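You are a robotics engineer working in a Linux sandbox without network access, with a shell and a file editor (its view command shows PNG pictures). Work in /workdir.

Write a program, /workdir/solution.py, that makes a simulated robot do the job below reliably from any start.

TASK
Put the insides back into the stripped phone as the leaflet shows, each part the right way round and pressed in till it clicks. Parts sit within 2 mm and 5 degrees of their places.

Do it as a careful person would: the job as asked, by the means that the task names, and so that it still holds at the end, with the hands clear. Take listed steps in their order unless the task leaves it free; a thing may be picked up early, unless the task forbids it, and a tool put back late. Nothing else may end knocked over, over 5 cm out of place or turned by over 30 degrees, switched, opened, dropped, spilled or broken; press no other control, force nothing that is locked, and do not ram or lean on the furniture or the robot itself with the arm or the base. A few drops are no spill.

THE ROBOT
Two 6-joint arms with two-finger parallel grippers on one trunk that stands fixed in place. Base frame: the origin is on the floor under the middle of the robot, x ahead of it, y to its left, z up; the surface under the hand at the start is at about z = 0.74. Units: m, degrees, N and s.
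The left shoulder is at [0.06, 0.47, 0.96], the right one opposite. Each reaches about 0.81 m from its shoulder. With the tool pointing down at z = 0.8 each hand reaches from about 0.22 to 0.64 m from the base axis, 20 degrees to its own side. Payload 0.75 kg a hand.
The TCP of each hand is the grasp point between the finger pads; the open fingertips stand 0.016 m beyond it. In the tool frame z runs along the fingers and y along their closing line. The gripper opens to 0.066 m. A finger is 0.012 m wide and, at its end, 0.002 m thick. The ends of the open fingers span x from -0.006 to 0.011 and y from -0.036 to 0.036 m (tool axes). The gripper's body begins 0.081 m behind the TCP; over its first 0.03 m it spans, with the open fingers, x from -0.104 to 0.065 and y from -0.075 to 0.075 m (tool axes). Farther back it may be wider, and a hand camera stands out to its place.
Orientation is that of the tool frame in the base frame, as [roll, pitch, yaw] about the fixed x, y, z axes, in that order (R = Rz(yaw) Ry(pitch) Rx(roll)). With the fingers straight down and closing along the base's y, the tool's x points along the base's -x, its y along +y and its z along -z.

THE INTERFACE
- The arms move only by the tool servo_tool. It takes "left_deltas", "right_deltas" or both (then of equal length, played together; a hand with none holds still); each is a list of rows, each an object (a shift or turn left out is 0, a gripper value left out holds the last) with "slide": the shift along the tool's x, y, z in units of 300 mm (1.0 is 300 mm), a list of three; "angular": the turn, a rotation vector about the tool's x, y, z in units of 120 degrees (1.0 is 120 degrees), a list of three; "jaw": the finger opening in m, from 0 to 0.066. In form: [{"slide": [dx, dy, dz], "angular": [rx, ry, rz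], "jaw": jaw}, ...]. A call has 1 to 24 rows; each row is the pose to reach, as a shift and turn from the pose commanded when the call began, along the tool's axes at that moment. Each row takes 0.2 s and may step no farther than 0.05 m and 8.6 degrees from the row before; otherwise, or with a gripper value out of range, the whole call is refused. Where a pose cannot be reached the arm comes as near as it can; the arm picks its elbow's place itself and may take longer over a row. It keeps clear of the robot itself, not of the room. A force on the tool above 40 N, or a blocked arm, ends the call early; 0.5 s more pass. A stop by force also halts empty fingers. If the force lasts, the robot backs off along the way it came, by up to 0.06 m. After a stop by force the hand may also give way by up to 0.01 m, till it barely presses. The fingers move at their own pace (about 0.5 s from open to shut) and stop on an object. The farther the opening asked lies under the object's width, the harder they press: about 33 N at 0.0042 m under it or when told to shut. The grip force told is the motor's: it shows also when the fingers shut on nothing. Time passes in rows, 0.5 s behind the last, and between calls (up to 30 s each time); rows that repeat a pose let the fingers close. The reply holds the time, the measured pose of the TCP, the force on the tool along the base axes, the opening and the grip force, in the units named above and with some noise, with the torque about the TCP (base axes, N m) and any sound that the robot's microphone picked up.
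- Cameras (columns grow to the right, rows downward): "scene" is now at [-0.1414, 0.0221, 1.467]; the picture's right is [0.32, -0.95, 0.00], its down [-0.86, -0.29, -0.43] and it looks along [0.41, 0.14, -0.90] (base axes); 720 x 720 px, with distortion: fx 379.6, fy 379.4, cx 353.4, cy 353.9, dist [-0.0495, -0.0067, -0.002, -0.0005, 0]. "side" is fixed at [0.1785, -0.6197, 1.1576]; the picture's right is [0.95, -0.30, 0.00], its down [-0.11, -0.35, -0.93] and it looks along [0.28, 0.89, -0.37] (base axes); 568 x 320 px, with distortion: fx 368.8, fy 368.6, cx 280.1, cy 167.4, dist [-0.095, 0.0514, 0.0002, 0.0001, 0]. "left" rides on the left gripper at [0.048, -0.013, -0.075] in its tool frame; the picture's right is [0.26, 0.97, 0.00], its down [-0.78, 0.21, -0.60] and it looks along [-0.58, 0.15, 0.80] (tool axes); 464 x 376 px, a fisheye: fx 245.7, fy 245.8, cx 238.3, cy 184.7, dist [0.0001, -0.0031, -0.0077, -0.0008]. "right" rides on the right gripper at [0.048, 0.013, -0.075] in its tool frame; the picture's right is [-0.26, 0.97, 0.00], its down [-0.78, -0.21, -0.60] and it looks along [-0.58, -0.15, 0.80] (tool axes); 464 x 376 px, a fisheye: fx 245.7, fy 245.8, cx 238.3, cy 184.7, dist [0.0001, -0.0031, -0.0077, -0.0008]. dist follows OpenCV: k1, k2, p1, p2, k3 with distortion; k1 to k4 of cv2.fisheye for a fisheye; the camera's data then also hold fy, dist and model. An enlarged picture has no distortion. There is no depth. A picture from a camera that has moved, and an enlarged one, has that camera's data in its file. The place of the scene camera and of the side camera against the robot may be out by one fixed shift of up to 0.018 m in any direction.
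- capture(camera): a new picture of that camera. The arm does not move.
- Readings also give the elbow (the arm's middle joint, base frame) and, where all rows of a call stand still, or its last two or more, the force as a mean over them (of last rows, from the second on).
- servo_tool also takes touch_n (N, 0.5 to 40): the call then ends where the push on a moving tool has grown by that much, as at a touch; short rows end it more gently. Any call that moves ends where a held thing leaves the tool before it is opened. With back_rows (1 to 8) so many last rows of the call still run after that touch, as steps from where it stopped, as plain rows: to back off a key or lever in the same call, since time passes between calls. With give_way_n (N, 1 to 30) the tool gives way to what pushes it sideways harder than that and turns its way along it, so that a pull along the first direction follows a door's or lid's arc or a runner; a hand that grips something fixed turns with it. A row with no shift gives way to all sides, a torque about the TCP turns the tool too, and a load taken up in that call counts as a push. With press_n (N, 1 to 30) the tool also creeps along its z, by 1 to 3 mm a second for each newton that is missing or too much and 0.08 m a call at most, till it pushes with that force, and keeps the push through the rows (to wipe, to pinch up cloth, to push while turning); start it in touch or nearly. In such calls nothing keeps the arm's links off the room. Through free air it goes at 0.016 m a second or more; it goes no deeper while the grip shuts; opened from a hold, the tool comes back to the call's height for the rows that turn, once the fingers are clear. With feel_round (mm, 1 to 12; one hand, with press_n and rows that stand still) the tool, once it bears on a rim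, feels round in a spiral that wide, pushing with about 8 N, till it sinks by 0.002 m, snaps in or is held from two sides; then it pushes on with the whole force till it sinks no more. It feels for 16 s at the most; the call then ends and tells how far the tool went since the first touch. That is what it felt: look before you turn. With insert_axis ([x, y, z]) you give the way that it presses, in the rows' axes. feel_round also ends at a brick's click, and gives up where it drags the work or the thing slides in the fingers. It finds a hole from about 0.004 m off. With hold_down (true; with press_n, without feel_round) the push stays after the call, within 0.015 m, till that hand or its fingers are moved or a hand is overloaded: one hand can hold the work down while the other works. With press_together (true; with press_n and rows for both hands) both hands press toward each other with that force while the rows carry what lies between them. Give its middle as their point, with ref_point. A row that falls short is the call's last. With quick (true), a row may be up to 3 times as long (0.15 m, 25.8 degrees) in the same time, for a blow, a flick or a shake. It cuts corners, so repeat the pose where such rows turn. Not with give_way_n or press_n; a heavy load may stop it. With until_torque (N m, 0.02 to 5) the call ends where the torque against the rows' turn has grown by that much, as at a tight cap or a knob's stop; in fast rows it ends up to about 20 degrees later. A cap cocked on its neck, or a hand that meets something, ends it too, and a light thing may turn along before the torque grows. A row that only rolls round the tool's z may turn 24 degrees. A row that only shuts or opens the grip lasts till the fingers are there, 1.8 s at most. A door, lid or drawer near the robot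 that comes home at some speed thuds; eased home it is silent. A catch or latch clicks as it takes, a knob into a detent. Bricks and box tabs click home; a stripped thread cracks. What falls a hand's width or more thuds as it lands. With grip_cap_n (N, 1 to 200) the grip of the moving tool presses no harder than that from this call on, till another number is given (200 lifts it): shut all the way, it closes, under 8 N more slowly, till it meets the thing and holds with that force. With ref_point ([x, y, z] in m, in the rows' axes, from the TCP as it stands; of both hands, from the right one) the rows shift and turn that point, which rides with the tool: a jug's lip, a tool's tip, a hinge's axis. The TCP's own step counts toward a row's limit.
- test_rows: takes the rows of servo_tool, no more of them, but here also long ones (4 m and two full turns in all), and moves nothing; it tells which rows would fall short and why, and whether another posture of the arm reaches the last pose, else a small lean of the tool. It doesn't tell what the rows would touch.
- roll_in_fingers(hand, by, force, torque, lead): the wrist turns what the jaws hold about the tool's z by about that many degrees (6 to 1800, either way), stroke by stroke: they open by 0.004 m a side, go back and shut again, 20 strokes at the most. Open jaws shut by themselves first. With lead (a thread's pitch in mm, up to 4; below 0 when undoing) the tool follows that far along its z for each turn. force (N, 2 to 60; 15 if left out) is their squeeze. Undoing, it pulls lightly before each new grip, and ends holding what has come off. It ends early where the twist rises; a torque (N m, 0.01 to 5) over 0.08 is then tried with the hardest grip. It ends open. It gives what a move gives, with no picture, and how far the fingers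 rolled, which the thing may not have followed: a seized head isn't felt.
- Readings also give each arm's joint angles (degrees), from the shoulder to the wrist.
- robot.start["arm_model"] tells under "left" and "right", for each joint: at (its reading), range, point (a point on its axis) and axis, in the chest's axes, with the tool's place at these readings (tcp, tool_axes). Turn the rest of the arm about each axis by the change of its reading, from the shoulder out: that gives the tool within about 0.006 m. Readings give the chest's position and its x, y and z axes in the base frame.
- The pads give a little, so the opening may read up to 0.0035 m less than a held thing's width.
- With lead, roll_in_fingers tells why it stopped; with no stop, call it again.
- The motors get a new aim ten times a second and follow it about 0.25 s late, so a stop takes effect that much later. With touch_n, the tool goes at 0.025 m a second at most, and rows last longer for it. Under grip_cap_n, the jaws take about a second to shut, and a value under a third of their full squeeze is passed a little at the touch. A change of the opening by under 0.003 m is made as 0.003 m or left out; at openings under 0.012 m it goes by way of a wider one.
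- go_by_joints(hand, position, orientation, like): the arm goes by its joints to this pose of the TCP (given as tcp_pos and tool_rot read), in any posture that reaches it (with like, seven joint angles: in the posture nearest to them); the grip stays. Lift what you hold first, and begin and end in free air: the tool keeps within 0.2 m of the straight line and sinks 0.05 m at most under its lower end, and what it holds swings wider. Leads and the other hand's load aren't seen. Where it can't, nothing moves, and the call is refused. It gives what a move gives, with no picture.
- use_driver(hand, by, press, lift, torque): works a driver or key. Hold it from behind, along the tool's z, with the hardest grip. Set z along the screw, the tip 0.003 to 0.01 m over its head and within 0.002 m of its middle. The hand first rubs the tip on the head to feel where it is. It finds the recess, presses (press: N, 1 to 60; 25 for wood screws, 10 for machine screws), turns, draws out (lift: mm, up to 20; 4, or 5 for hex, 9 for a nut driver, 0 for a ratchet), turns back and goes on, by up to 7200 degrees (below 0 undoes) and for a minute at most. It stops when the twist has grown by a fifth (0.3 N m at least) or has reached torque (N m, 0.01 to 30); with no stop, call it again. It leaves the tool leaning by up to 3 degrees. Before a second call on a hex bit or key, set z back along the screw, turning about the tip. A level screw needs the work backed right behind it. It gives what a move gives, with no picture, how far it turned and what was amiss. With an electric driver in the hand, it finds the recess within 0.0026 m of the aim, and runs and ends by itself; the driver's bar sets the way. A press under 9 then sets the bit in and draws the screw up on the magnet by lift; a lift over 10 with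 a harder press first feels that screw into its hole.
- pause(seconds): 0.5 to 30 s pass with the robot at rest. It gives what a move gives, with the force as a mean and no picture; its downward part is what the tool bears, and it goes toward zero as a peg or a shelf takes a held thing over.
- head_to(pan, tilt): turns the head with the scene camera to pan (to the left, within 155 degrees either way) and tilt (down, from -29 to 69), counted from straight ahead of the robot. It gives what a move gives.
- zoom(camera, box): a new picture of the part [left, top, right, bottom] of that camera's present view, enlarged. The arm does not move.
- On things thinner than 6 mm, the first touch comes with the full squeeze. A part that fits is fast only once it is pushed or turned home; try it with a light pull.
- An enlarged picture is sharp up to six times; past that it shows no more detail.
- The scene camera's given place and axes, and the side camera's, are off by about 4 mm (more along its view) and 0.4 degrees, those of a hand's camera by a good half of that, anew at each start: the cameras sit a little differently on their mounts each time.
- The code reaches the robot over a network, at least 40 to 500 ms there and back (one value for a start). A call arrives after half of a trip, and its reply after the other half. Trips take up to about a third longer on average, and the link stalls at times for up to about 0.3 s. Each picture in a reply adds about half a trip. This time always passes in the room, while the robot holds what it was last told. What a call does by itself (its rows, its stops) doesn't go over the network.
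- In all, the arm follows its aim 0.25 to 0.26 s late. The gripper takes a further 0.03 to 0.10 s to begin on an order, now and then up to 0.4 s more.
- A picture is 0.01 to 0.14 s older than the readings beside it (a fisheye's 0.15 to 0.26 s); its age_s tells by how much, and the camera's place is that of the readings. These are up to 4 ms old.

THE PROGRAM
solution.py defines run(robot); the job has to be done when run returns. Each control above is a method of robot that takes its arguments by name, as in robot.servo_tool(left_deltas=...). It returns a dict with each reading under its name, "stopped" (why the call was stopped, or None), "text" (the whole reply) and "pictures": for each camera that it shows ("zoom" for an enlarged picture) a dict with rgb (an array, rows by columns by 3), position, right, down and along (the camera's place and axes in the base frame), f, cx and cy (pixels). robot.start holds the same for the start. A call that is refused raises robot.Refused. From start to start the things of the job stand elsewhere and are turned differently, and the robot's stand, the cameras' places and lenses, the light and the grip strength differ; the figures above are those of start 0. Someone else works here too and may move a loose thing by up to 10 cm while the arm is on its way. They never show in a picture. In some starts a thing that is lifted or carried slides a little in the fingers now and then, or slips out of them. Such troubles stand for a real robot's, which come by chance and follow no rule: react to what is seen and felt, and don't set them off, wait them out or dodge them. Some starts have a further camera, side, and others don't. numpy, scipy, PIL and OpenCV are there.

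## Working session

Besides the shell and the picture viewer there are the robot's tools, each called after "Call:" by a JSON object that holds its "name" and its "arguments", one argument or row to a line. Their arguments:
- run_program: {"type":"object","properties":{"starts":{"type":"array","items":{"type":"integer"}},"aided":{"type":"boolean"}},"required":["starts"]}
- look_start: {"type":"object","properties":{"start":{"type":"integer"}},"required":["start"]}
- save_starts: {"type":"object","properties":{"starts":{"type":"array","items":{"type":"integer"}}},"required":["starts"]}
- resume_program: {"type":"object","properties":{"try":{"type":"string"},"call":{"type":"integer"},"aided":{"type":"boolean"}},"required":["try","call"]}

Start 0 reads:
t: 0.0
left_tcp_pos: [0.3303, 0.3739, 1.0626]
left_tool_rot: [179.8, -0.5, 180.0]
left_ft_force: [-0.8, 0.1, -0.3]
left_moment: [0.01, -0.02, 0.0]
left_gripper_width: 0.0659
left_gripper_force: 0.1
left_joint angles: [19.6, -13.3, 0.0, 104.0, 0.0, 89.9, 19.5]
left_elbow: [0.0491, 0.4741, 1.2661]
right_tcp_pos: [0.2856, 0.0464, 0.9641]
right_tool_rot: [-179.2, -0.4, -179.9]
right_ft_force: [1.4, 1.3, 0.7]
right_moment: [0.08, -0.01, 0.01]
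right_gripper_width: 0.0659
right_gripper_force: 0.1
right_joint angles: [66.4, 52.8, 0.0, 23.7, 0.1, 104.4, 66.2]
right_elbow: [0.1701, -0.2179, 1.0941]
chest position: [-0.0, 0.0001, 0.9602]
chest axes: [[1.0, 0.0, 0.0], [0.0, 1.0, 0.0], [0.0, 0.0, 1.0]]
head pan, tilt: [18.7, 64.7]
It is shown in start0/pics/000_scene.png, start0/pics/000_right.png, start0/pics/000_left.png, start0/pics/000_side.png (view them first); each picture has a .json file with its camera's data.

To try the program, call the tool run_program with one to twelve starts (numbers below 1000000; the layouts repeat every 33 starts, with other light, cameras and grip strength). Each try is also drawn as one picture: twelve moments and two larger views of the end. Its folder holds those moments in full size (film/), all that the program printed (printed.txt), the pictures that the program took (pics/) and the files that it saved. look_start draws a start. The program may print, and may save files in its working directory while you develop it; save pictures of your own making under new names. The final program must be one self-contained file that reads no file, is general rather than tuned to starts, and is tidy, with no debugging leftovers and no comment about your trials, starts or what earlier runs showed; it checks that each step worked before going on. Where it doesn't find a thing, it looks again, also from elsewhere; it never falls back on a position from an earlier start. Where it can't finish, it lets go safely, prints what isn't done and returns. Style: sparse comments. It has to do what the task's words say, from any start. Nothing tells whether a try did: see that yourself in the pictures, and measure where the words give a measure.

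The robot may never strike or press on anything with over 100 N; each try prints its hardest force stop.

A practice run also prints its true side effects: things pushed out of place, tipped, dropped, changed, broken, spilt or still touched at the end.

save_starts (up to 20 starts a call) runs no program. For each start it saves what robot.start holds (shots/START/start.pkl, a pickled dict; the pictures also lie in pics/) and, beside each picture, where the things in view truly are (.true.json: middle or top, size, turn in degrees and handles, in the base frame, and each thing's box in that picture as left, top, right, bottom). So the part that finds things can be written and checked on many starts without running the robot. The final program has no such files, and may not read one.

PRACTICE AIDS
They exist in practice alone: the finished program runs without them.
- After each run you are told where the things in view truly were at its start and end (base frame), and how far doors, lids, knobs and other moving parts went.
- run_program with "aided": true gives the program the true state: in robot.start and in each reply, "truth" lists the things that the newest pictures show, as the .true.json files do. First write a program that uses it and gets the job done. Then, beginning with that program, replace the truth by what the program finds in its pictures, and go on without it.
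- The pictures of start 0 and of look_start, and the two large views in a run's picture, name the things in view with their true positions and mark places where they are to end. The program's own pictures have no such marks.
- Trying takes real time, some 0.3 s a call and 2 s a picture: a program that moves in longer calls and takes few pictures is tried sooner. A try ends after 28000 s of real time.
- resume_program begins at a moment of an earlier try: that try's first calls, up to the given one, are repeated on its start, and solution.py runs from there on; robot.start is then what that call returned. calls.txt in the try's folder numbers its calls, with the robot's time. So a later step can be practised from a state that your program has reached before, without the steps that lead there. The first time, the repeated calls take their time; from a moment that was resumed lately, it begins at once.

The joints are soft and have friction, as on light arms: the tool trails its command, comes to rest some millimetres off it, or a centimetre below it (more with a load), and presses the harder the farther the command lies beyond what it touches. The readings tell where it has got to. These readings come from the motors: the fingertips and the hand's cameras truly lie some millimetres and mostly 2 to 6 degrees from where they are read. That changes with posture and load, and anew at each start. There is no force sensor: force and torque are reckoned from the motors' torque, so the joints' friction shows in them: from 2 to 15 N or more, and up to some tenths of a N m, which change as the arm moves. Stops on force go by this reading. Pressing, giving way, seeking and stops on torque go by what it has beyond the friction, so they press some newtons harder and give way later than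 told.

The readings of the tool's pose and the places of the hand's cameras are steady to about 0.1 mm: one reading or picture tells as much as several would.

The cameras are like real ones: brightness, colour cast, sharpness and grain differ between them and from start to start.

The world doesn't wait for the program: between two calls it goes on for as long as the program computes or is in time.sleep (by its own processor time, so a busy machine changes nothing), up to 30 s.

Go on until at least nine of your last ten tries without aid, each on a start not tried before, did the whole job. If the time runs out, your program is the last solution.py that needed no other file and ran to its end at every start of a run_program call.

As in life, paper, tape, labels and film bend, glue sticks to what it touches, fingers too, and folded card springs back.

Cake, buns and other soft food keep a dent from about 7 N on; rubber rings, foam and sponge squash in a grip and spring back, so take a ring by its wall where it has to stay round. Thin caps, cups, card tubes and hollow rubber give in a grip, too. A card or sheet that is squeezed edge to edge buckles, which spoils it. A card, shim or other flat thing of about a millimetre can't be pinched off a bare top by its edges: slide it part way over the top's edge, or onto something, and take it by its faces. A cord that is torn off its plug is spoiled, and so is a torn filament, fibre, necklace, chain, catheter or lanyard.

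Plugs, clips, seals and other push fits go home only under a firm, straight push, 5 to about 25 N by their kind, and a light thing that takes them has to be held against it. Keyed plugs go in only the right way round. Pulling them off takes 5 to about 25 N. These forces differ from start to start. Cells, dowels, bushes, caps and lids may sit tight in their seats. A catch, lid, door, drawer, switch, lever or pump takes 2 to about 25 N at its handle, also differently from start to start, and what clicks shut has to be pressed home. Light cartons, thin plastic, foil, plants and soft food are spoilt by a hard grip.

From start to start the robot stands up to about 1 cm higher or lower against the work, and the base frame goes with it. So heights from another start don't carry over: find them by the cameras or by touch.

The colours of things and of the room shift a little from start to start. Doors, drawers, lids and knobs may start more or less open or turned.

```bash
cd /workdir; ls -laR . | head -60; for f in start0/pics/*.json; do echo $f; cat $f; echo; done
```

```text
.:
total 16
drwxr-xr-x  4 agent agent 4096 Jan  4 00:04 .
drwxr-xr-x 22 root  root  4096 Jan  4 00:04 ..
drwxr-xr-x  2 agent agent 4096 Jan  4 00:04 pics
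drwxr-xr-x  3 agent agent 4096 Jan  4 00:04 start0

./pics:
total 8
drwxr-xr-x 2 agent agent 4096 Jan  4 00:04 .
drwxr-xr-x 4 agent agent 4096 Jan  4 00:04 ..

./start0:
total 12
drwxr-xr-x 3 agent agent 4096 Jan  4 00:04 .
drwxr-xr-x 4 agent agent 4096 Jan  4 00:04 ..
drwxr-xr-x 2 agent agent 4096 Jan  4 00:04 pics

./start0/pics:
total 1392
drwxr-xr-x 2 agent agent   4096 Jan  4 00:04 .
drwxr-xr-x 3 agent agent   4096 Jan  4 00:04 ..
-rw-r--r-- 1 agent agent    276 Jan  1  1970 000_left.json
-rw-r--r-- 1 agent agent 270446 Jan  1  1970 000_left.png
-rw-r--r-- 1 agent agent    277 Jan  1  1970 000_right.json
-rw-r--r-- 1 agent agent 240232 Jan  1  1970 000_right.png
-rw-r--r-- 1 agent agent    276 Jan  1  1970 000_scene.json
-rw-r--r-- 1 agent agent 632227 Jan  1  1970 000_scene.png
-rw-r--r-- 1 agent agent    274 Jan  1  1970 000_side.json
-rw-r--r-- 1 agent agent 249208 Jan  1  1970 000_side.png
start0/pics/000_left.json
{"position": [0.2831, 0.3604, 1.1396], "right": [-0.2554, 0.9668, 0.0047], "down": [0.7803, 0.2032, 0.5915], "along": [0.5709, 0.1547, -0.8063], "f": 245.7, "cx": 238.3, "cy": 184.7, "fy": 245.8, "dist": [0.0001, -0.0031, -0.0077, -0.0008], "model": "fisheye", "age_s": 0.246}
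start0/pics/000_right.json
{"position": [0.2385, 0.0598, 1.0386], "right": [0.2542, 0.967, -0.0159], "down": [0.7796, -0.1952, 0.5951], "along": [0.5723, -0.1637, -0.8036], "f": 245.7, "cx": 238.3, "cy": 184.7, "fy": 245.8, "dist": [0.0001, -0.0031, -0.0077, -0.0008], "model": "fisheye", "age_s": 0.194}
start0/pics/000_scene.json
{"position": [-0.1414, 0.0221, 1.467], "right": [0.3199, -0.9475, 0.0], "down": [-0.8565, -0.2892, -0.4274], "along": [0.405, 0.1367, -0.9041], "f": 379.6, "cx": 353.4, "cy": 353.9, "fy": 379.4, "dist": [-0.0495, -0.0067, -0.002, -0.0005, 0], "model": "radial", "age_s": 0.02}
start0/pics/000_side.json
{"position": [0.1785, -0.6197, 1.1576], "right": [0.954, -0.2999, 0.0], "down": [-0.1101, -0.3501, -0.9302], "along": [0.279, 0.8874, -0.3669], "f": 368.8, "cx": 280.1, "cy": 167.4, "fy": 368.6, "dist": [-0.095, 0.0514, 0.0002, 0.0001, 0], "model": "radial", "age_s": 0.062}
```

View /workdir/start0/pics/000_scene.png

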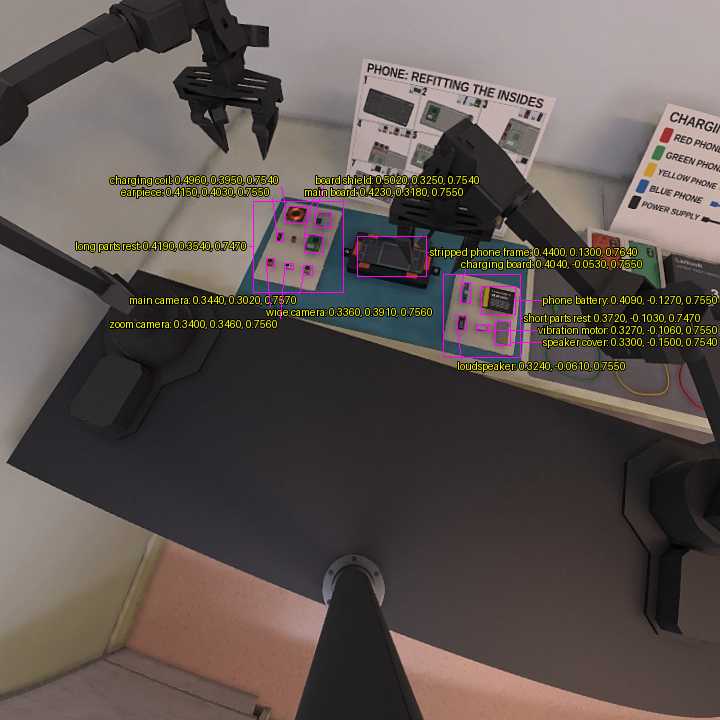

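View /workdir/start0/pics/000_right.png

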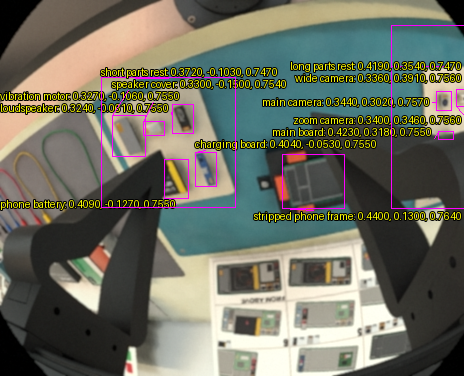

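View /workdir/start0/pics/000_left.png

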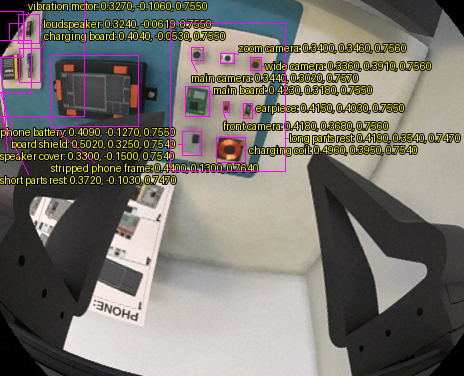

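View /workdir/start0/pics/000_side.png

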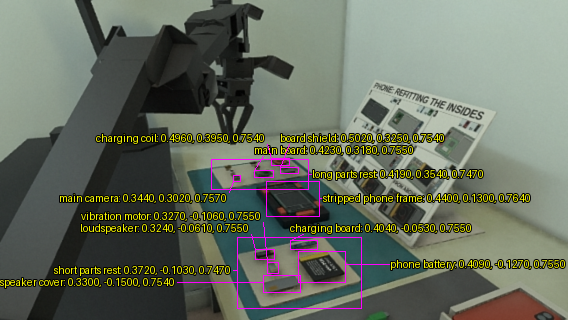

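Call:
{"name": "save_starts", "arguments": {
  "starts": [0,1,2,3,4,5,6,7,8,9,10,11,12,13,14,15,16,17,18,19]
}}

```text
shots/0: start.pkl, pics/000_scene.true.json, pics/000_right.true.json, pics/000_left.true.json, pics/000_side.true.json
shots/1: start.pkl, pics/000_scene.true.json, pics/000_right.true.json, pics/000_left.true.json, pics/000_side.true.json
shots/2: start.pkl, pics/000_scene.true.json, pics/000_right.true.json, pics/000_left.true.json, pics/000_side.true.json
shots/3: start.pkl, pics/000_scene.true.json, pics/000_right.true.json, pics/000_left.true.json, pics/000_side.true.json
shots/4: start.pkl, pics/000_scene.true.json, pics/000_right.true.json, pics/000_left.true.json, pics/000_side.true.json
shots/5: start.pkl, pics/000_scene.true.json, pics/000_right.true.json, pics/000_left.true.json, pics/000_side.true.json
shots/6: start.pkl, pics/000_scene.true.json, pics/000_right.true.json, pics/000_left.true.json, pics/000_side.true.json
shots/7: start.pkl, pics/000_scene.true.json, pics/000_right.true.json, pics/000_left.true.json, pics/000_side.true.json
shots/8: start.pkl, pics/000_scene.true.json, pics/000_right.true.json, pics/000_left.true.json, pics/000_side.true.json
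shots/9: start.pkl, pics/000_scene.true.json, pics/000_right.true.json, pics/000_left.true.json, pics/000_side.true.json
shots/10: start.pkl, pics/000_scene.true.json, pics/000_right.true.json, pics/000_left.true.json, pics/000_side.true.json
shots/11: start.pkl, pics/000_scene.true.json, pics/000_right.true.json, pics/000_left.true.json, pics/000_side.true.json
shots/12: start.pkl, pics/000_scene.true.json, pics/000_right.true.json, pics/000_left.true.json, pics/000_side.true.json
shots/13: start.pkl, pics/000_scene.true.json, pics/000_right.true.json, pics/000_left.true.json, pics/000_side.true.json
shots/14: start.pkl, pics/000_scene.true.json, pics/000_right.true.json, pics/000_left.true.json, pics/000_side.true.json
shots/15: start.pkl, pics/000_scene.true.json, pics/000_right.true.json, pics/000_left.true.json, pics/000_side.true.json
shots/16: start.pkl, pics/000_scene.true.json, pics/000_right.true.json, pics/000_left.true.json, pics/000_side.true.json
shots/17: start.pkl, pics/000_scene.true.json, pics/000_right.true.json, pics/000_left.true.json, pics/000_side.true.json
shots/18: start.pkl, pics/000_scene.true.json, pics/000_right.true.json, pics/000_left.true.json, pics/000_side.true.json
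shots/19: start.pkl, pics/000_scene.true.json, pics/000_right.true.json, pics/000_left.true.json, pics/000_side.true.json
```

```bash
cd /workdir; ls -R shots | head -40; cat shots/0/pics/*scene*.true.json; nproc; free -g; python3 -c "import cv2,scipy,numpy,sys;print(cv2.__version__,scipy.__version__,numpy.__version__,sys.version)"; pip list 2>/dev/null
```

```text
shots:
0
1
10
11
12
13
14
15
16
17
18
19
2
3
4
5
6
7
8
9

shots/0:
pics
start.pkl

shots/0/pics:
000_left.json
000_left.png
000_left.true.json
000_right.json
000_right.png
000_right.true.json
000_scene.json
000_scene.png
000_scene.true.json
000_side.json
000_side.png
000_side.true.json

{"time_s": 0.0, "things": [{"name": "main board", "centre": [0.423, 0.318, 0.755], "size": [0.034, 0.046, 0.004], "yaw": -85.0, "tilt": 0, "foot_top_z": [0.753, 0.757], "box": [304, 234, 323, 252]}, {"name": "charging board", "centre": [0.404, -0.053, 0.755], "size": [0.011, 0.054, 0.004], "yaw": -86.0, "tilt": 0, "foot_top_z": [0.753, 0.757], "box": [461, 282, 470, 303]}, {"name": "earpiece", "centre": [0.415, 0.403, 0.755], "size": [0.009, 0.022, 0.004], "yaw": -85.0, "tilt": 0, "foot_top_z": [0.753, 0.758], "box": [276, 232, 283, 241]}, {"name": "front camera", "centre": [0.418, 0.368, 0.756], "size": [0.009, 0.016, 0.005], "yaw": -85.0, "tilt": 0, "foot_top_z": [0.753, 0.758]}, {"name": "main camera", "centre": [0.344, 0.302, 0.757], "size": [0.015, 0.018, 0.007], "yaw": -85.0, "tilt": 0, "foot_top_z": [0.753, 0.76], "box": [303, 265, 312, 275]}, {"name": "wide camera", "centre": [0.336, 0.391, 0.756], "size": [0.013, 0.018, 0.006], "yaw": -85.0, "tilt": 0, "foot_top_z": [0.753, 0.76], "box": [266, 258, 274, 266]}, {"name": "zoom camera", "centre": [0.34, 0.346, 0.756], "size": [0.012, 0.018, 0.006], "yaw": 5.0, "tilt": 0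, "foot_top_z": [0.753, 0.76], "box": [284, 263, 293, 269]}, {"name": "loudspeaker", "centre": [0.324, -0.061, 0.755], "size": [0.013, 0.034, 0.004], "yaw": -86.0, "tilt": 0, "foot_top_z": [0.753, 0.757], "box": [457, 315, 466, 330]}, {"name": "vibration motor", "centre": [0.327, -0.106, 0.755], "size": [0.013, 0.024, 0.004], "yaw": 4.0, "tilt": 0, "foot_top_z": [0.753, 0.757], "box": [476, 324, 489, 331]}, {"name": "phone battery", "centre": [0.409, -0.127, 0.755], "size": [0.068, 0.058, 0.004], "yaw": -86.0, "tilt": 0, "foot_top_z": [0.753, 0.757], "box": [481, 286, 515, 314]}, {"name": "board shield", "centre": [0.502, 0.325, 0.754], "size": [0.032, 0.044, 0.002], "yaw": -85.0, "tilt": 0, "foot_top_z": [0.753, 0.755], "box": [315, 212, 331, 227]}, {"name": "speaker cover", "centre": [0.33, -0.15, 0.754], "size": [0.025, 0.056, 0.002], "yaw": -86.0, "tilt": 0, "foot_top_z": [0.753, 0.755], "box": [495, 321, 510, 345]}, {"name": "charging coil", "centre": [0.496, 0.395, 0.754], "size": [0.046, 0.046, 0.002], "yaw": -85.0, "tilt": 0, "foot_top_z": [0.753, 0.755], "box": [285, 206, 307, 223]}, {"name": "stripped phone frame", "centre": [0.44, 0.13, 0.764], "size": [0.152, 0.074, 0.008], "yaw": -86.0, "tilt": 0, "foot_top_z": [0.76, 0.768], "box": [357, 236, 426, 276]}, {"name": "short parts rest", "centre": [0.372, -0.103, 0.747], "size": [0.15, 0.18, 0.013], "yaw": -86.0, "tilt": 0, "foot_top_z": [0.74, 0.753], "box": [443, 274, 520, 357]}, {"name": "long parts rest", "centre": [0.419, 0.354, 0.747], "size": [0.15, 0.25, 0.013], "yaw": -85.0, "tilt": 0, "foot_top_z": [0.74, 0.753], "box": [253, 201, 343, 292]}]}2
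               total        used        free      shared  buff/cache   available
Mem:               3           0           3           0           0           3
Swap:              0           0           0
4.12.0 1.16.1 2.3.5 3.13.15 (main, Aug  5 2026, 12:25:43) [GCC 15.3.0]
```

```bash
cd /workdir; python3 -c "
import pickle,json
d=pickle.load(open('shots/0/start.pkl','rb'))
for k,v in d.items():
    if k=='pictures':
        for c,p in v.items(): print(c,{a:(b.shape if a=='rgb' else b) for a,b in p.items()})
    else: print(k,repr(v))
for s in range(20):
    t={}
    import glob
    for f in glob.glob(f'shots/{s}/pics/*.true.json'):
        for th in json.load(open(f))['things']: t[th['name']]=th
    print(s)
    if s<8:
      for n,th in t.items(): print('  ',n,th['centre'],th['size'],th['yaw'],th['foot_top_z'], [k for k in th if k not in ('name','centre','size','yaw','tilt','foot_top_z','box')])
    else:
      for n,th in t.items():
        if 'rest' in n or 'frame' in n: print('  ',n,th['centre'],th['size'],th['yaw'],th['foot_top_z'])
      print('  ',len(t))
"
```

```text
stopped None
text 't: 0.0\nleft_tcp_pos: [0.3303, 0.3739, 1.0626]\nleft_tool_rot: [179.8, -0.5, 180.0]\nleft_ft_force: [-0.8, 0.1, -0.3]\nleft_moment: [0.01, -0.02, 0.0]\nleft_gripper_width: 0.0659\nleft_gripper_force: 0.1\nleft_joint angles: [19.6, -13.3, 0.0, 104.0, 0.0, 89.9, 19.5]\nleft_elbow: [0.0491, 0.4741, 1.2661]\nright_tcp_pos: [0.2856, 0.0464, 0.9641]\nright_tool_rot: [-179.2, -0.4, -179.9]\nright_ft_force: [1.4, 1.3, 0.7]\nright_moment: [0.08, -0.01, 0.01]\nright_gripper_width: 0.0659\nright_gripper_force: 0.1\nright_joint angles: [66.4, 52.8, 0.0, 23.7, 0.1, 104.4, 66.2]\nright_elbow: [0.1701, -0.2179, 1.0941]\nchest position: [-0.0, 0.0001, 0.9602]\nchest axes: [[1.0, 0.0, 0.0],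 [0.0, 1.0, 0.0], [0.0, 0.0, 1.0]]\nhead pan, tilt: [18.7, 64.7]'
t 0.0
left_tcp_pos [0.3303, 0.3739, 1.0626]
left_tool_rot [179.8, -0.5, 180.0]
left_ft_force [-0.8, 0.1, -0.3]
left_moment [0.01, -0.02, 0.0]
left_gripper_width 0.0659
left_gripper_force 0.1
left_joint angles [19.6, -13.3, 0.0, 104.0, 0.0, 89.9, 19.5]
left_elbow [0.0491, 0.4741, 1.2661]
right_tcp_pos [0.2856, 0.0464, 0.9641]
right_tool_rot [-179.2, -0.4, -179.9]
right_ft_force [1.4, 1.3, 0.7]
right_moment [0.08, -0.01, 0.01]
right_gripper_width 0.0659
right_gripper_force 0.1
right_joint angles [66.4, 52.8, 0.0, 23.7, 0.1, 104.4, 66.2]
right_elbow [0.1701, -0.2179, 1.0941]
chest position [-0.0, 0.0001, 0.9602]
chest axes [[1.0, 0.0, 0.0], [0.0, 1.0, 0.0], [0.0, 0.0, 1.0]]
head pan, tilt [18.7, 64.7]
scene {'position': array([-0.1414,  0.0221,  1.467 ]), 'right': array([ 0.3199, -0.9475,  0.    ]), 'down': array([-0.8565, -0.2892, -0.4274]), 'along': array([ 0.405 ,  0.1367, -0.9041]), 'f': 379.6, 'cx': 353.4, 'cy': 353.9, 'fy': 379.4, 'dist': array([-0.0495, -0.0067, -0.002 , -0.0005,  0.    ]), 'model': 'radial', 'age_s': 0.02, 'rgb': (720, 720, 3)}
right {'position': array([0.2385, 0.0598, 1.0386]), 'right': array([ 0.2542,  0.967 , -0.0159]), 'down': array([ 0.7796, -0.1952,  0.5951]), 'along': array([ 0.5723, -0.1637, -0.8036]), 'f': 245.7, 'cx': 238.3, 'cy': 184.7, 'fy': 245.8, 'dist': array([ 0.0001, -0.0031, -0.0077, -0.0008]), 'model': 'fisheye', 'age_s': 0.194, 'rgb': (376, 464, 3)}
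left {'position': array([0.2831, 0.3604, 1.1396]), 'right': array([-0.2554,  0.9668,  0.0047]), 'down': array([0.7803, 0.2032, 0.5915]), 'along': array([ 0.5709,  0.1547, -0.8063]), 'f': 245.7, 'cx': 238.3, 'cy': 184.7, 'fy': 245.8, 'dist': array([ 0.0001, -0.0031, -0.0077, -0.0008]), 'model': 'fisheye', 'age_s': 0.246, 'rgb': (376, 464, 3)}
side {'position': array([ 0.1785, -0.6197,  1.1576]), 'right': array([ 0.954 , -0.2999,  0.    ]), 'down': array([-0.1101, -0.3501, -0.9302]), 'along': array([ 0.279 ,  0.8874, -0.3669]), 'f': 368.8, 'cx': 280.1, 'cy': 167.4, 'fy': 368.6, 'dist': array([-0.095 ,  0.0514,  0.0002,  0.0001,  0.    ]), 'model': 'radial', 'age_s': 0.062, 'rgb': (320, 568, 3)}
arm_model {'left': {'at': [19.59, -13.33, 0.01, 103.97, 0.0, 89.91, 19.51], 'range': [[-175.0, 175.0], [-104.0, 70.0], [0.0, 0.0], [2.0, 178.0], [-175.0, 175.0], [-105.0, 126.0], [-175.0, 175.0]], 'point': [[0.06, 0.47, -0.048], [0.06, 0.47, 0.0], [0.06, 0.47, 0.0], [0.0494, 0.4738, 0.3056], [0.2379, 0.4067, 0.3034], [0.3321, 0.3732, 0.3023], [0.3311, 0.3735, 0.1976]], 'axis': [[0.0, 0.0, -1.0], [0.3353, 0.9421, 0.0], [0.0, 0.0, 0.0], [0.3353, 0.9421, 0.0], [-0.942, 0.3353, 0.0112], [0.3353, 0.9421, 0.0], [0.009, -0.0032, 1.0]], 'slides': [False, False, False, False, False, False, False], 'tcp': [0.3303, 0.3738, 0.1026], 'tool_axes': [[-1.0, 0.0006, 0.0082], [0.0006, 1.0, 0.0032], [-0.0082, 0.0032, -1.0]]}, 'right': {'at': [66.37, 52.81, 0.0, 23.69, 0.06, 104.44, 66.23], 'range': [[-175.0, 175.0], [-104.0, 70.0], [0.0, 0.0], [2.0, 178.0], [-175.0, 175.0], [-105.0, 126.0], [-175.0, 175.0]], 'point': [[0.06, -0.47, -0.0481], [0.06, -0.47, 0.0], [0.06, -0.47, 0.0], [0.1702, -0.2181, 0.1339], [0.2482, -0.0399, 0.1806], [0.2871, 0.0492, 0.204], [0.2864, 0.0477, 0.0992]], 'axis': [[0.0, 0.0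, 1.0], [-0.9162, 0.4008, 0.0], [0.0, 0.0, 0.0], [-0.9162, 0.4008, 0.0], [0.3897, 0.8908, 0.2335], [-0.9163, 0.4006, 0.0009], [-0.0074, -0.0146, -0.9999]], 'slides': [False, False, False, False, False, False, False], 'tcp': [0.2857, 0.0463, 0.0043], 'tool_axes': [[-1.0, -0.0018, 0.0066], [-0.0019, 0.9999, -0.0145], [-0.0066, -0.0146, -0.9999]]}}
0
   main board [0.423, 0.318, 0.755] [0.034, 0.046, 0.004] -85.0 [0.753, 0.757] []
   charging board [0.404, -0.053, 0.755] [0.011, 0.054, 0.004] -86.0 [0.753, 0.757] []
   earpiece [0.415, 0.403, 0.755] [0.009, 0.022, 0.004] -85.0 [0.753, 0.758] []
   front camera [0.418, 0.368, 0.756] [0.009, 0.016, 0.005] -85.0 [0.753, 0.758] []
   main camera [0.344, 0.302, 0.757] [0.015, 0.018, 0.007] -85.0 [0.753, 0.76] []
   wide camera [0.336, 0.391, 0.756] [0.013, 0.018, 0.006] -85.0 [0.753, 0.76] []
   zoom camera [0.34, 0.346, 0.756] [0.012, 0.018, 0.006] 5.0 [0.753, 0.76] []
   loudspeaker [0.324, -0.061, 0.755] [0.013, 0.034, 0.004] -86.0 [0.753, 0.757] []
   vibration motor [0.327, -0.106, 0.755] [0.013, 0.024, 0.004] 4.0 [0.753, 0.757] []
   phone battery [0.409, -0.127, 0.755] [0.068, 0.058, 0.004] -86.0 [0.753, 0.757] []
   board shield [0.502, 0.325, 0.754] [0.032, 0.044, 0.002] -85.0 [0.753, 0.755] []
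   speaker cover [0.33, -0.15, 0.754] [0.025, 0.056, 0.002] -86.0 [0.753, 0.755] []
   charging coil [0.496, 0.395, 0.754] [0.046, 0.046, 0.002] -85.0 [0.753, 0.755] []
   stripped phone frame [0.44, 0.13, 0.764] [0.152, 0.074, 0.008] -86.0 [0.76, 0.768] []
   short parts rest [0.372, -0.103, 0.747] [0.15, 0.18, 0.013] -86.0 [0.74, 0.753] []
   long parts rest [0.419, 0.354, 0.747] [0.15, 0.25, 0.013] -85.0 [0.74, 0.753] []
1
   main board [0.544, 0.185, 0.763] [0.034, 0.046, 0.004] -97.0 [0.761, 0.764] []
   charging board [0.553, -0.139, 0.763] [0.011, 0.054, 0.004] -97.0 [0.761, 0.764] []
   earpiece [0.554, 0.271, 0.763] [0.009, 0.022, 0.004] -97.0 [0.761, 0.765] []
   main camera [0.463, 0.186, 0.764] [0.015, 0.018, 0.007] -97.0 [0.761, 0.768] []
   wide camera [0.474, 0.275, 0.764] [0.013, 0.018, 0.006] -97.0 [0.761, 0.767] []
   zoom camera [0.469, 0.231, 0.764] [0.012, 0.018, 0.006] -7.0 [0.761, 0.767] []
   loudspeaker [0.473, -0.131, 0.763] [0.013, 0.034, 0.004] -97.0 [0.761, 0.764] []
   vibration motor [0.467, -0.176, 0.763] [0.013, 0.024, 0.004] -7.0 [0.761, 0.764] []
   phone battery [0.543, -0.212, 0.763] [0.068, 0.058, 0.004] -97.0 [0.761, 0.765] []
   board shield [0.623, 0.175, 0.762] [0.032, 0.044, 0.002] -97.0 [0.761, 0.762] []
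   speaker cover [0.462, -0.22, 0.762] [0.025, 0.056, 0.002] -97.0 [0.761, 0.762] []
   charging coil [0.632, 0.245, 0.762] [0.046, 0.046, 0.002] -97.0 [0.761, 0.762] []
   stripped phone frame [0.531, 0.013, 0.772] [0.152, 0.074, 0.008] -96.0 [0.768, 0.775] []
   long parts rest [0.548, 0.221, 0.754] [0.15, 0.25, 0.013] -97.0 [0.748, 0.761] []
   short parts rest [0.512, -0.182, 0.754] [0.15, 0.18, 0.013] -97.0 [0.748, 0.761] []
2
   main board [0.428, 0.313, 0.756] [0.034, 0.046, 0.004] -85.0 [0.754, 0.757] []
   charging board [0.444, -0.027, 0.756] [0.011, 0.054, 0.004] -84.0 [0.754, 0.757] []
   earpiece [0.421, 0.399, 0.756] [0.009, 0.022, 0.004] -85.0 [0.754, 0.758] []
   front camera [0.424, 0.363, 0.756] [0.009, 0.016, 0.005] -85.0 [0.754, 0.759] []
   main camera [0.35, 0.297, 0.757] [0.015, 0.018, 0.007] -85.0 [0.754, 0.761] []
   wide camera [0.342, 0.387, 0.757] [0.013, 0.018, 0.006] -85.0 [0.754, 0.76] []
   zoom camera [0.346, 0.342, 0.757] [0.012, 0.018, 0.006] 5.0 [0.754, 0.76] []
   loudspeaker [0.365, -0.039, 0.756] [0.013, 0.034, 0.004] -84.0 [0.754, 0.757] []
   vibration motor [0.37, -0.084, 0.756] [0.013, 0.024, 0.004] 6.0 [0.754, 0.757] []
   phone battery [0.452, -0.101, 0.756] [0.068, 0.058, 0.004] -84.0 [0.754, 0.758] []
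   board shield [0.508, 0.32, 0.755] [0.032, 0.044, 0.002] -85.0 [0.754, 0.755] []
   speaker cover [0.375, -0.127, 0.755] [0.025, 0.056, 0.002] -84.0 [0.754, 0.755] []
   charging coil [0.502, 0.389, 0.755] [0.046, 0.046, 0.002] -85.0 [0.754, 0.755] []
   short parts rest [0.415, -0.079, 0.747] [0.15, 0.18, 0.013] -84.0 [0.741, 0.754] []
   stripped phone frame [0.465, 0.126, 0.765] [0.152, 0.074, 0.008] -85.0 [0.761, 0.768] []
   long parts rest [0.425, 0.349, 0.747] [0.15, 0.25, 0.013] -85.0 [0.741, 0.754] []
3
   main board [0.504, 0.271, 0.752] [0.034, 0.046, 0.004] -88.0 [0.75, 0.753] []
   charging board [0.467, -0.069, 0.752] [0.011, 0.054, 0.004] -87.0 [0.75, 0.753] []
   earpiece [0.501, 0.357, 0.752] [0.009, 0.022, 0.004] -88.0 [0.75, 0.754] []
   main camera [0.424, 0.26, 0.753] [0.015, 0.018, 0.007] -88.0 [0.75, 0.757] []
   wide camera [0.421, 0.35, 0.753] [0.013, 0.018, 0.006] -88.0 [0.75, 0.756] []
   zoom camera [0.423, 0.305, 0.753] [0.012, 0.018, 0.006] 2.0 [0.75, 0.756] []
   loudspeaker [0.387, -0.077, 0.752] [0.013, 0.034, 0.004] -87.0 [0.75, 0.753] []
   vibration motor [0.39, -0.121, 0.752] [0.013, 0.024, 0.004] 3.0 [0.75, 0.753] []
   phone battery [0.471, -0.143, 0.752] [0.068, 0.058, 0.004] -87.0 [0.75, 0.754] []
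   board shield [0.584, 0.274, 0.751] [0.032, 0.044, 0.002] -88.0 [0.75, 0.751] []
   speaker cover [0.392, -0.165, 0.751] [0.025, 0.056, 0.002] -87.0 [0.75, 0.751] []
   charging coil [0.582, 0.344, 0.751] [0.046, 0.046, 0.002] -88.0 [0.75, 0.751] []
   short parts rest [0.435, -0.119, 0.743] [0.15, 0.18, 0.013] -87.0 [0.737, 0.75] []
   stripped phone frame [0.511, 0.1, 0.761] [0.152, 0.074, 0.008] -89.0 [0.757, 0.764] []
   long parts rest [0.503, 0.307, 0.743] [0.15, 0.25, 0.013] -88.0 [0.737, 0.75] []Traceback (most recent call last):
  File "<string>", line 15, in <module>
    for n,th in t.items(): print('  ',n,th['centre'],th['size'],th['yaw'],th['foot_top_z'], [k for k in th if k not in ('name','centre','size','yaw','tilt','foot_top_z','box')])
                                                     ~~^^^^^^^^
KeyError: 'size'
```

```bash
cd /workdir; mkdir -p tmp; python3 -c "
import cv2,numpy as np
ims=[cv2.imread(f'shots/{s}/pics/000_scene.png') for s in range(12)]
ims=[cv2.resize(i[30:430,100:700],None,fx=1,fy=1) for i in ims]
cv2.imwrite('tmp/m.png',np.vstack([np.hstack(ims[i:i+3]) for i in range(0,12,3)]))
"
```

```text
(no output)
```

View /workdir/tmp/m.png

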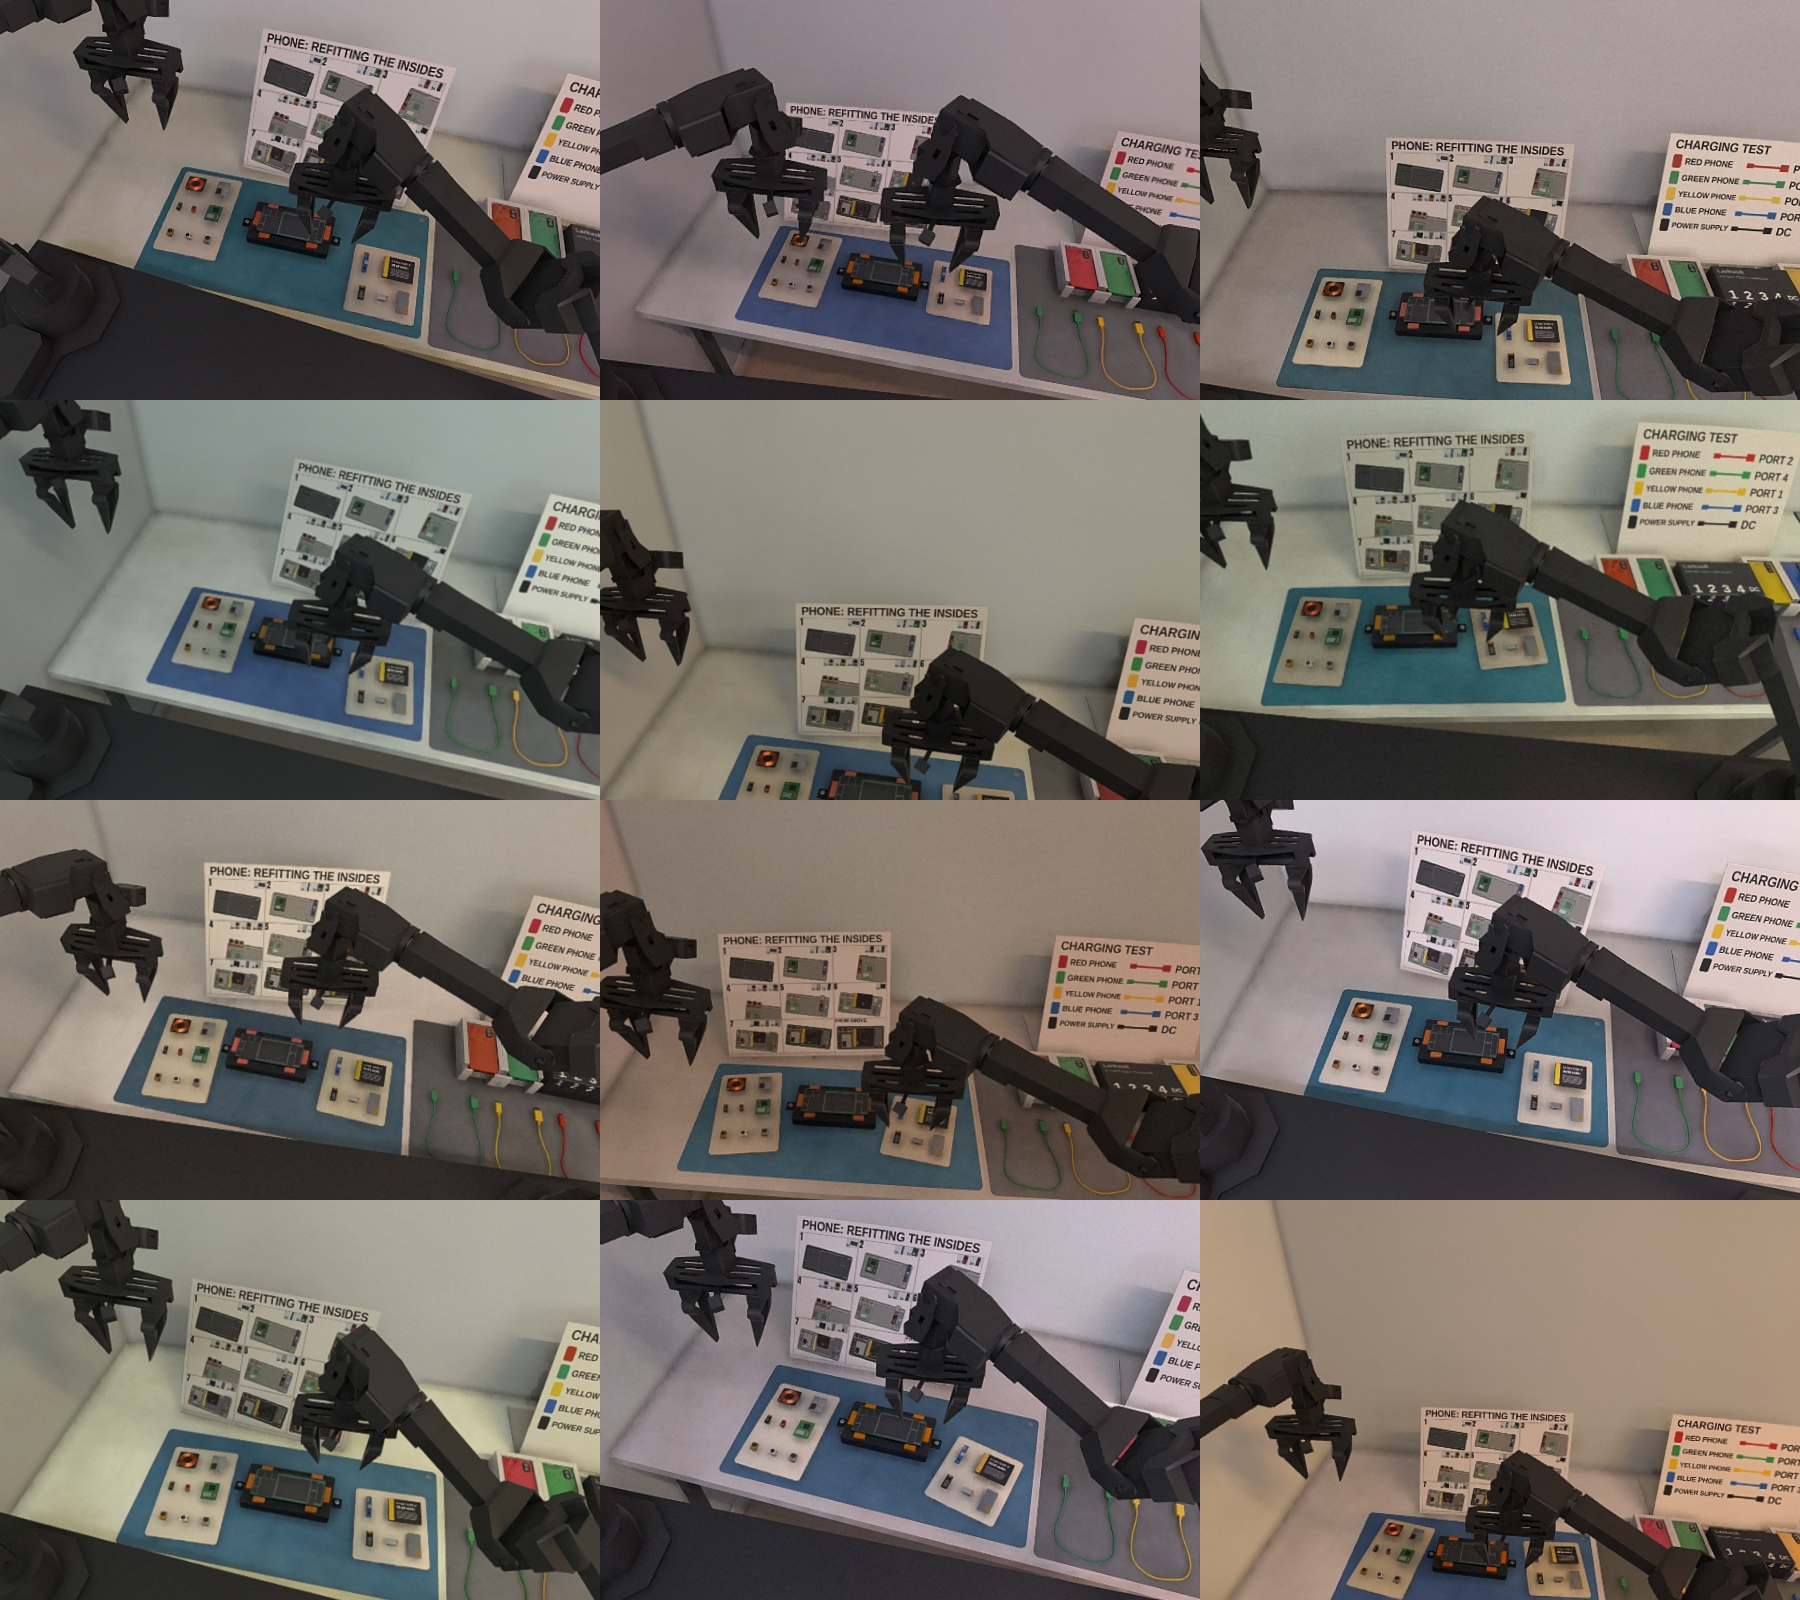

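Call:
{"name": "save_starts", "arguments": {
  "starts": [20,21,22,23,24,25,26,27,28,29,30,31,32]
}}

```text
shots/20: start.pkl, pics/000_scene.true.json, pics/000_right.true.json, pics/000_left.true.json, pics/000_side.true.json
shots/21: start.pkl, pics/000_scene.true.json, pics/000_right.true.json, pics/000_left.true.json, pics/000_side.true.json
shots/22: start.pkl, pics/000_scene.true.json, pics/000_right.true.json, pics/000_left.true.json, pics/000_side.true.json
shots/23: start.pkl, pics/000_scene.true.json, pics/000_right.true.json, pics/000_left.true.json, pics/000_side.true.json
shots/24: start.pkl, pics/000_scene.true.json, pics/000_right.true.json, pics/000_left.true.json, pics/000_side.true.json
shots/25: start.pkl, pics/000_scene.true.json, pics/000_right.true.json, pics/000_left.true.json, pics/000_side.true.json
shots/26: start.pkl, pics/000_scene.true.json, pics/000_right.true.json, pics/000_left.true.json, pics/000_side.true.json
shots/27: start.pkl, pics/000_scene.true.json, pics/000_right.true.json, pics/000_left.true.json, pics/000_side.true.json
shots/28: start.pkl, pics/000_scene.true.json, pics/000_right.true.json, pics/000_left.true.json, pics/000_side.true.json
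shots/29: start.pkl, pics/000_scene.true.json, pics/000_right.true.json, pics/000_left.true.json, pics/000_side.true.json
shots/30: start.pkl, pics/000_scene.true.json, pics/000_right.true.json, pics/000_left.true.json, pics/000_side.true.json
shots/31: start.pkl, pics/000_scene.true.json, pics/000_right.true.json, pics/000_left.true.json, pics/000_side.true.json
shots/32: start.pkl, pics/000_scene.true.json, pics/000_right.true.json, pics/000_left.true.json, pics/000_side.true.json
```

```bash
cd /workdir; cat > tmp/lay.py <<'E'
import json,glob,pickle,numpy as np
def truth(s):
    t={}
    for f in glob.glob(f'/workdir/shots/{s}/pics/*.true.json'):
        for th in json.load(open(f))['things']:
            if th['name'] not in t or 'size' in th: t[th['name']]=th
    return t
if __name__=='__main__':
  rel={}
  for s in range(33):
    t=truth(s)
    d=pickle.load(open(f'shots/{s}/start.pkl','rb'))
    o=f'{s:2d} '
    for n in ['stripped phone frame','long parts rest','short parts rest']:
        th=t.get(n)
        o+=f" {th['centre']} {th.get('yaw')}" if th else ' none'
    print(o,len(t),d['left_tcp_pos'],d['right_tcp_pos'],d['head pan, tilt'],'side' in d['pictures'],[n for n in t if 'size' not in t[n]])
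    for n,th in t.items():
        if 'size' not in th: print('    ',th)
        if 'rest' in n or 'frame' in n or 'yaw' not in th: continue
        r=min([t[k] for k in t if 'rest' in k],key=lambda r:np.hypot(*(np.array(r['centre'])-th['centre'])[:2]))
        a=np.radians(r['yaw']);R=np.array([[np.cos(a),-np.sin(a)],[np.sin(a),np.cos(a)]])
        rel.setdefault(n,[]).append([*(R.T@(np.array(th['centre'])-r['centre'])[:2]*1000),th['yaw']-r['yaw'],(th['foot_top_z'][1]-th['foot_top_z'][0])*1000,(th['foot_top_z'][0]-r['foot_top_z'][0])*1000])
  for n,v in rel.items(): print(n,len(v),np.mean(v,0).round(2),np.std(v,0).round(2))
E
python3 tmp/lay.py
```

```text
 0  [0.44, 0.13, 0.764] -86.0 [0.419, 0.354, 0.747] -85.0 [0.372, -0.103, 0.747] -86.0 16 [0.3303, 0.3739, 1.0626] [0.2856, 0.0464, 0.9641] [18.7, 64.7] True []
 1  [0.531, 0.013, 0.772] -96.0 [0.548, 0.221, 0.754] -97.0 [0.512, -0.182, 0.754] -97.0 15 [0.3076, 0.177, 1.0784] [0.2856, -0.0502, 1.0654] [7.2, 54.1] True []
 2  [0.465, 0.126, 0.765] -85.0 [0.425, 0.349, 0.747] -85.0 [0.415, -0.079, 0.747] -84.0 16 [0.389, 0.4501, 1.0855] [0.288, 0.0294, 0.9647] [8.6, 52.1] True []
 3  [0.511, 0.1, 0.761] -89.0 [0.503, 0.307, 0.743] -88.0 [0.435, -0.119, 0.743] -87.0 16 [0.3738, 0.4542, 1.0933] [0.2889, 0.0144, 0.962] [15.3, 60.0] True ['green lead']
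     {'name': 'green lead', 'centre': [0.385, -0.33, 0.739], 'corners': [[0.471, -0.375, 0.741], [0.471, -0.285, 0.741], [0.343, -0.28, 0.739], [0.336, -0.376, 0.739]], 'top_z': 0.741, 'box': [460, 278, 553, 337]}
 4  [0.383, 0.117, 0.763] -85.0 [0.35, 0.322, 0.746] -83.0 [0.38, -0.102, 0.746] -83.0 16 [0.3441, 0.4739, 1.0785] [0.2887, 0.0216, 0.9648] [15.1, 45.3] True []
 5  [0.475, 0.156, 0.769] -83.0 [0.423, 0.369, 0.752] -88.0 [0.478, -0.054, 0.752] -78.0 16 [0.3336, 0.3796, 1.0468] [0.2876, 0.0257, 0.9698] [5.6, 62.0] True []
 6  [0.43, 0.066, 0.77] -94.0 [0.402, 0.262, 0.752] -90.0 [0.379, -0.139, 0.752] -97.0 16 [0.3289, 0.3119, 1.0068] [0.3524, -0.0285, 0.9704] [9.3, 61.8] True []
 7  [0.564, 0.135, 0.762] -88.0 none [0.524, -0.061, 0.745] -97.0 16 [0.3343, 0.3366, 1.0801] [0.3524, -0.0227, 0.9626] [6.6, 49.0] True ['green lead']
     {'name': 'green lead', 'centre': [0.452, -0.299, 0.74], 'corners': [[0.54, -0.341, 0.743], [0.537, -0.251, 0.742], [0.409, -0.25, 0.74], [0.405, -0.347, 0.74]], 'top_z': 0.743}
 8  [0.425, 0.106, 0.756] -86.0 [0.393, 0.322, 0.739] -88.0 [0.356, -0.109, 0.739] -88.0 16 [0.3717, 0.3938, 1.071] [0.2879, 0.0297, 0.9568] [12.2, 62.5] True []
 9  [0.43, 0.096, 0.775] -87.0 [0.381, 0.293, 0.758] -83.0 [0.405, -0.128, 0.758] -84.0 16 [0.3688, 0.3503, 1.1029] [0.3539, 0.0093, 0.9756] [15.7, 55.9] True []
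10  [0.494, 0.069, 0.762] -94.0 [0.456, 0.286, 0.745] -96.0 [0.413, -0.127, 0.745] -108.0 16 [0.3796, 0.312, 1.0386] [0.3534, 0.0051, 0.9632] [12.8, 60.5] True []
11  [0.536, 0.077, 0.757] -90.0 [0.516, 0.281, 0.74] -98.0 [0.539, -0.14, 0.74] -84.0 16 [0.4172, 0.3521, 1.0744] [0.3535, 0.0009, 0.9568] [9.0, 44.1] True []
12  [0.532, 0.121, 0.762] -88.0 [0.491, 0.329, 0.745] -85.0 [0.529, -0.089, 0.745] -92.0 16 [0.3901, 0.4226, 1.0041] [0.3538, 0.0102, 0.9619] [5.9, 54.4] True []
13  [0.48, 0.119, 0.766] -93.0 none [0.413, -0.094, 0.749] -97.0 16 [0.3593, 0.3314, 1.0846] [0.3536, -0.0009, 0.966] [4.4, 61.9] True []
14  [0.48, 0.078, 0.761] -94.0 [0.48, 0.301, 0.744] -97.0 [0.452, -0.129, 0.744] -82.0 16 [0.3984, 0.3996, 1.0251] [0.3532, 0.0164, 0.962] [18.2, 45.2] True []
15  [0.432, 0.094, 0.773] -92.0 [0.408, 0.318, 0.756] -93.0 [0.359, -0.117, 0.756] -99.0 16 [0.3922, 0.4023, 1.0972] [0.3532, -0.0103, 0.9736] [-0.1, 56.0] True []
16  [0.62, 0.068, 0.76] -90.0 [0.585, 0.271, 0.742] -88.0 [0.57, -0.137, 0.742] -101.0 16 [0.3928, 0.3585, 1.0464] [0.349, -0.0587, 1.0267] [0.1, 35.5] True []
17  [0.362, 0.092, 0.765] -95.0 [0.365, 0.302, 0.748] -98.0 [0.313, -0.104, 0.748] -93.0 16 [0.344, 0.4738, 1.0112] [0.2896, 0.0201, 0.9949] [14.6, 65.0] True []
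18  [0.486, 0.072, 0.757] -91.0 [0.471, 0.286, 0.739] -89.0 [0.411, -0.119, 0.739] -91.0 16 [0.3984, 0.3414, 1.0895] [0.3512, -0.0424, 0.9579] [13.0, 51.4] True []
19  [0.508, 0.065, 0.767] -91.0 [0.498, 0.276, 0.749] -93.0 [0.519, -0.148, 0.749] -96.0 16 [0.3316, 0.2559, 1.0756] [0.3515, -0.0366, 0.9679] [10.4, 51.3] True []
20  [0.444, 0.081, 0.771] -89.0 [0.397, 0.303, 0.753] -88.0 [0.373, -0.11, 0.753] -92.0 16 [0.3426, 0.4046, 0.9987] [0.3534, -0.0127, 0.9712] [14.9, 65.0] True []
21  [0.503, 0.118, 0.765] -88.0 [0.461, 0.331, 0.748] -92.0 [0.47, -0.091, 0.748] -91.0 16 [0.3706, 0.4114, 1.0945] [0.2886, 0.0243, 0.9662] [14.7, 48.5] True []
22  [0.403, 0.123, 0.767] -87.0 [0.385, 0.321, 0.75] -83.0 [0.39, -0.099, 0.75] -87.0 16 [0.3872, 0.4286, 1.0229] [0.2889, 0.0207, 0.9675] [7.5, 60.6] True []
23  [0.411, 0.092, 0.772] -90.0 [0.365, 0.293, 0.755] -83.0 [0.368, -0.107, 0.755] -95.0 16 [0.3106, 0.451, 1.0864] [0.2873, 0.0363, 0.9724] [13.8, 53.8] True []
24  [0.513, 0.098, 0.774] -86.0 [0.47, 0.306, 0.757] -79.0 [0.503, -0.117, 0.757] -94.0 16 [0.411, 0.3794, 1.0533] [0.354, 0.0013, 0.9751] [14.8, 57.9] True []
25  [0.532, 0.061, 0.768] -94.0 [0.54, 0.265, 0.75] -89.0 [0.473, -0.158, 0.75] -94.0 16 [0.3328, 0.2533, 1.0269] [0.351, -0.0493, 1.0126] [10.4, 52.1] True []
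26  [0.419, 0.125, 0.77] -88.0 [0.403, 0.331, 0.752] -83.0 [0.404, -0.085, 0.752] -78.0 16 [0.3396, 0.375, 1.0452] [0.2882, 0.0219, 0.9698] [5.5, 55.9] True []
27  [0.604, 0.106, 0.759] -88.0 [0.577, 0.312, 0.742] -87.0 [0.556, -0.087, 0.742] -99.0 16 [0.3447, 0.3498, 1.0705] [0.3536, -0.0111, 0.9606] [13.5, 57.6] True ['green lead']
     {'name': 'green lead', 'centre': [0.488, -0.328, 0.738], 'corners': [[0.575, -0.371, 0.74], [0.573, -0.281, 0.739], [0.445, -0.279, 0.737], [0.44, -0.375, 0.737]], 'top_z': 0.74}
28  none none none 16 [0.3559, 0.4264, 1.0659] [0.3953, -0.4691, 1.0364] [23.2, 63.6] True []Traceback (most recent call last):
  File "/workdir/tmp/lay.py", line 21, in <module>
    r=min([t[k] for k in t if 'rest' in k],key=lambda r:np.hypot(*(np.array(r['centre'])-th['centre'])[:2]))
ValueError: min() iterable argument is empty
```

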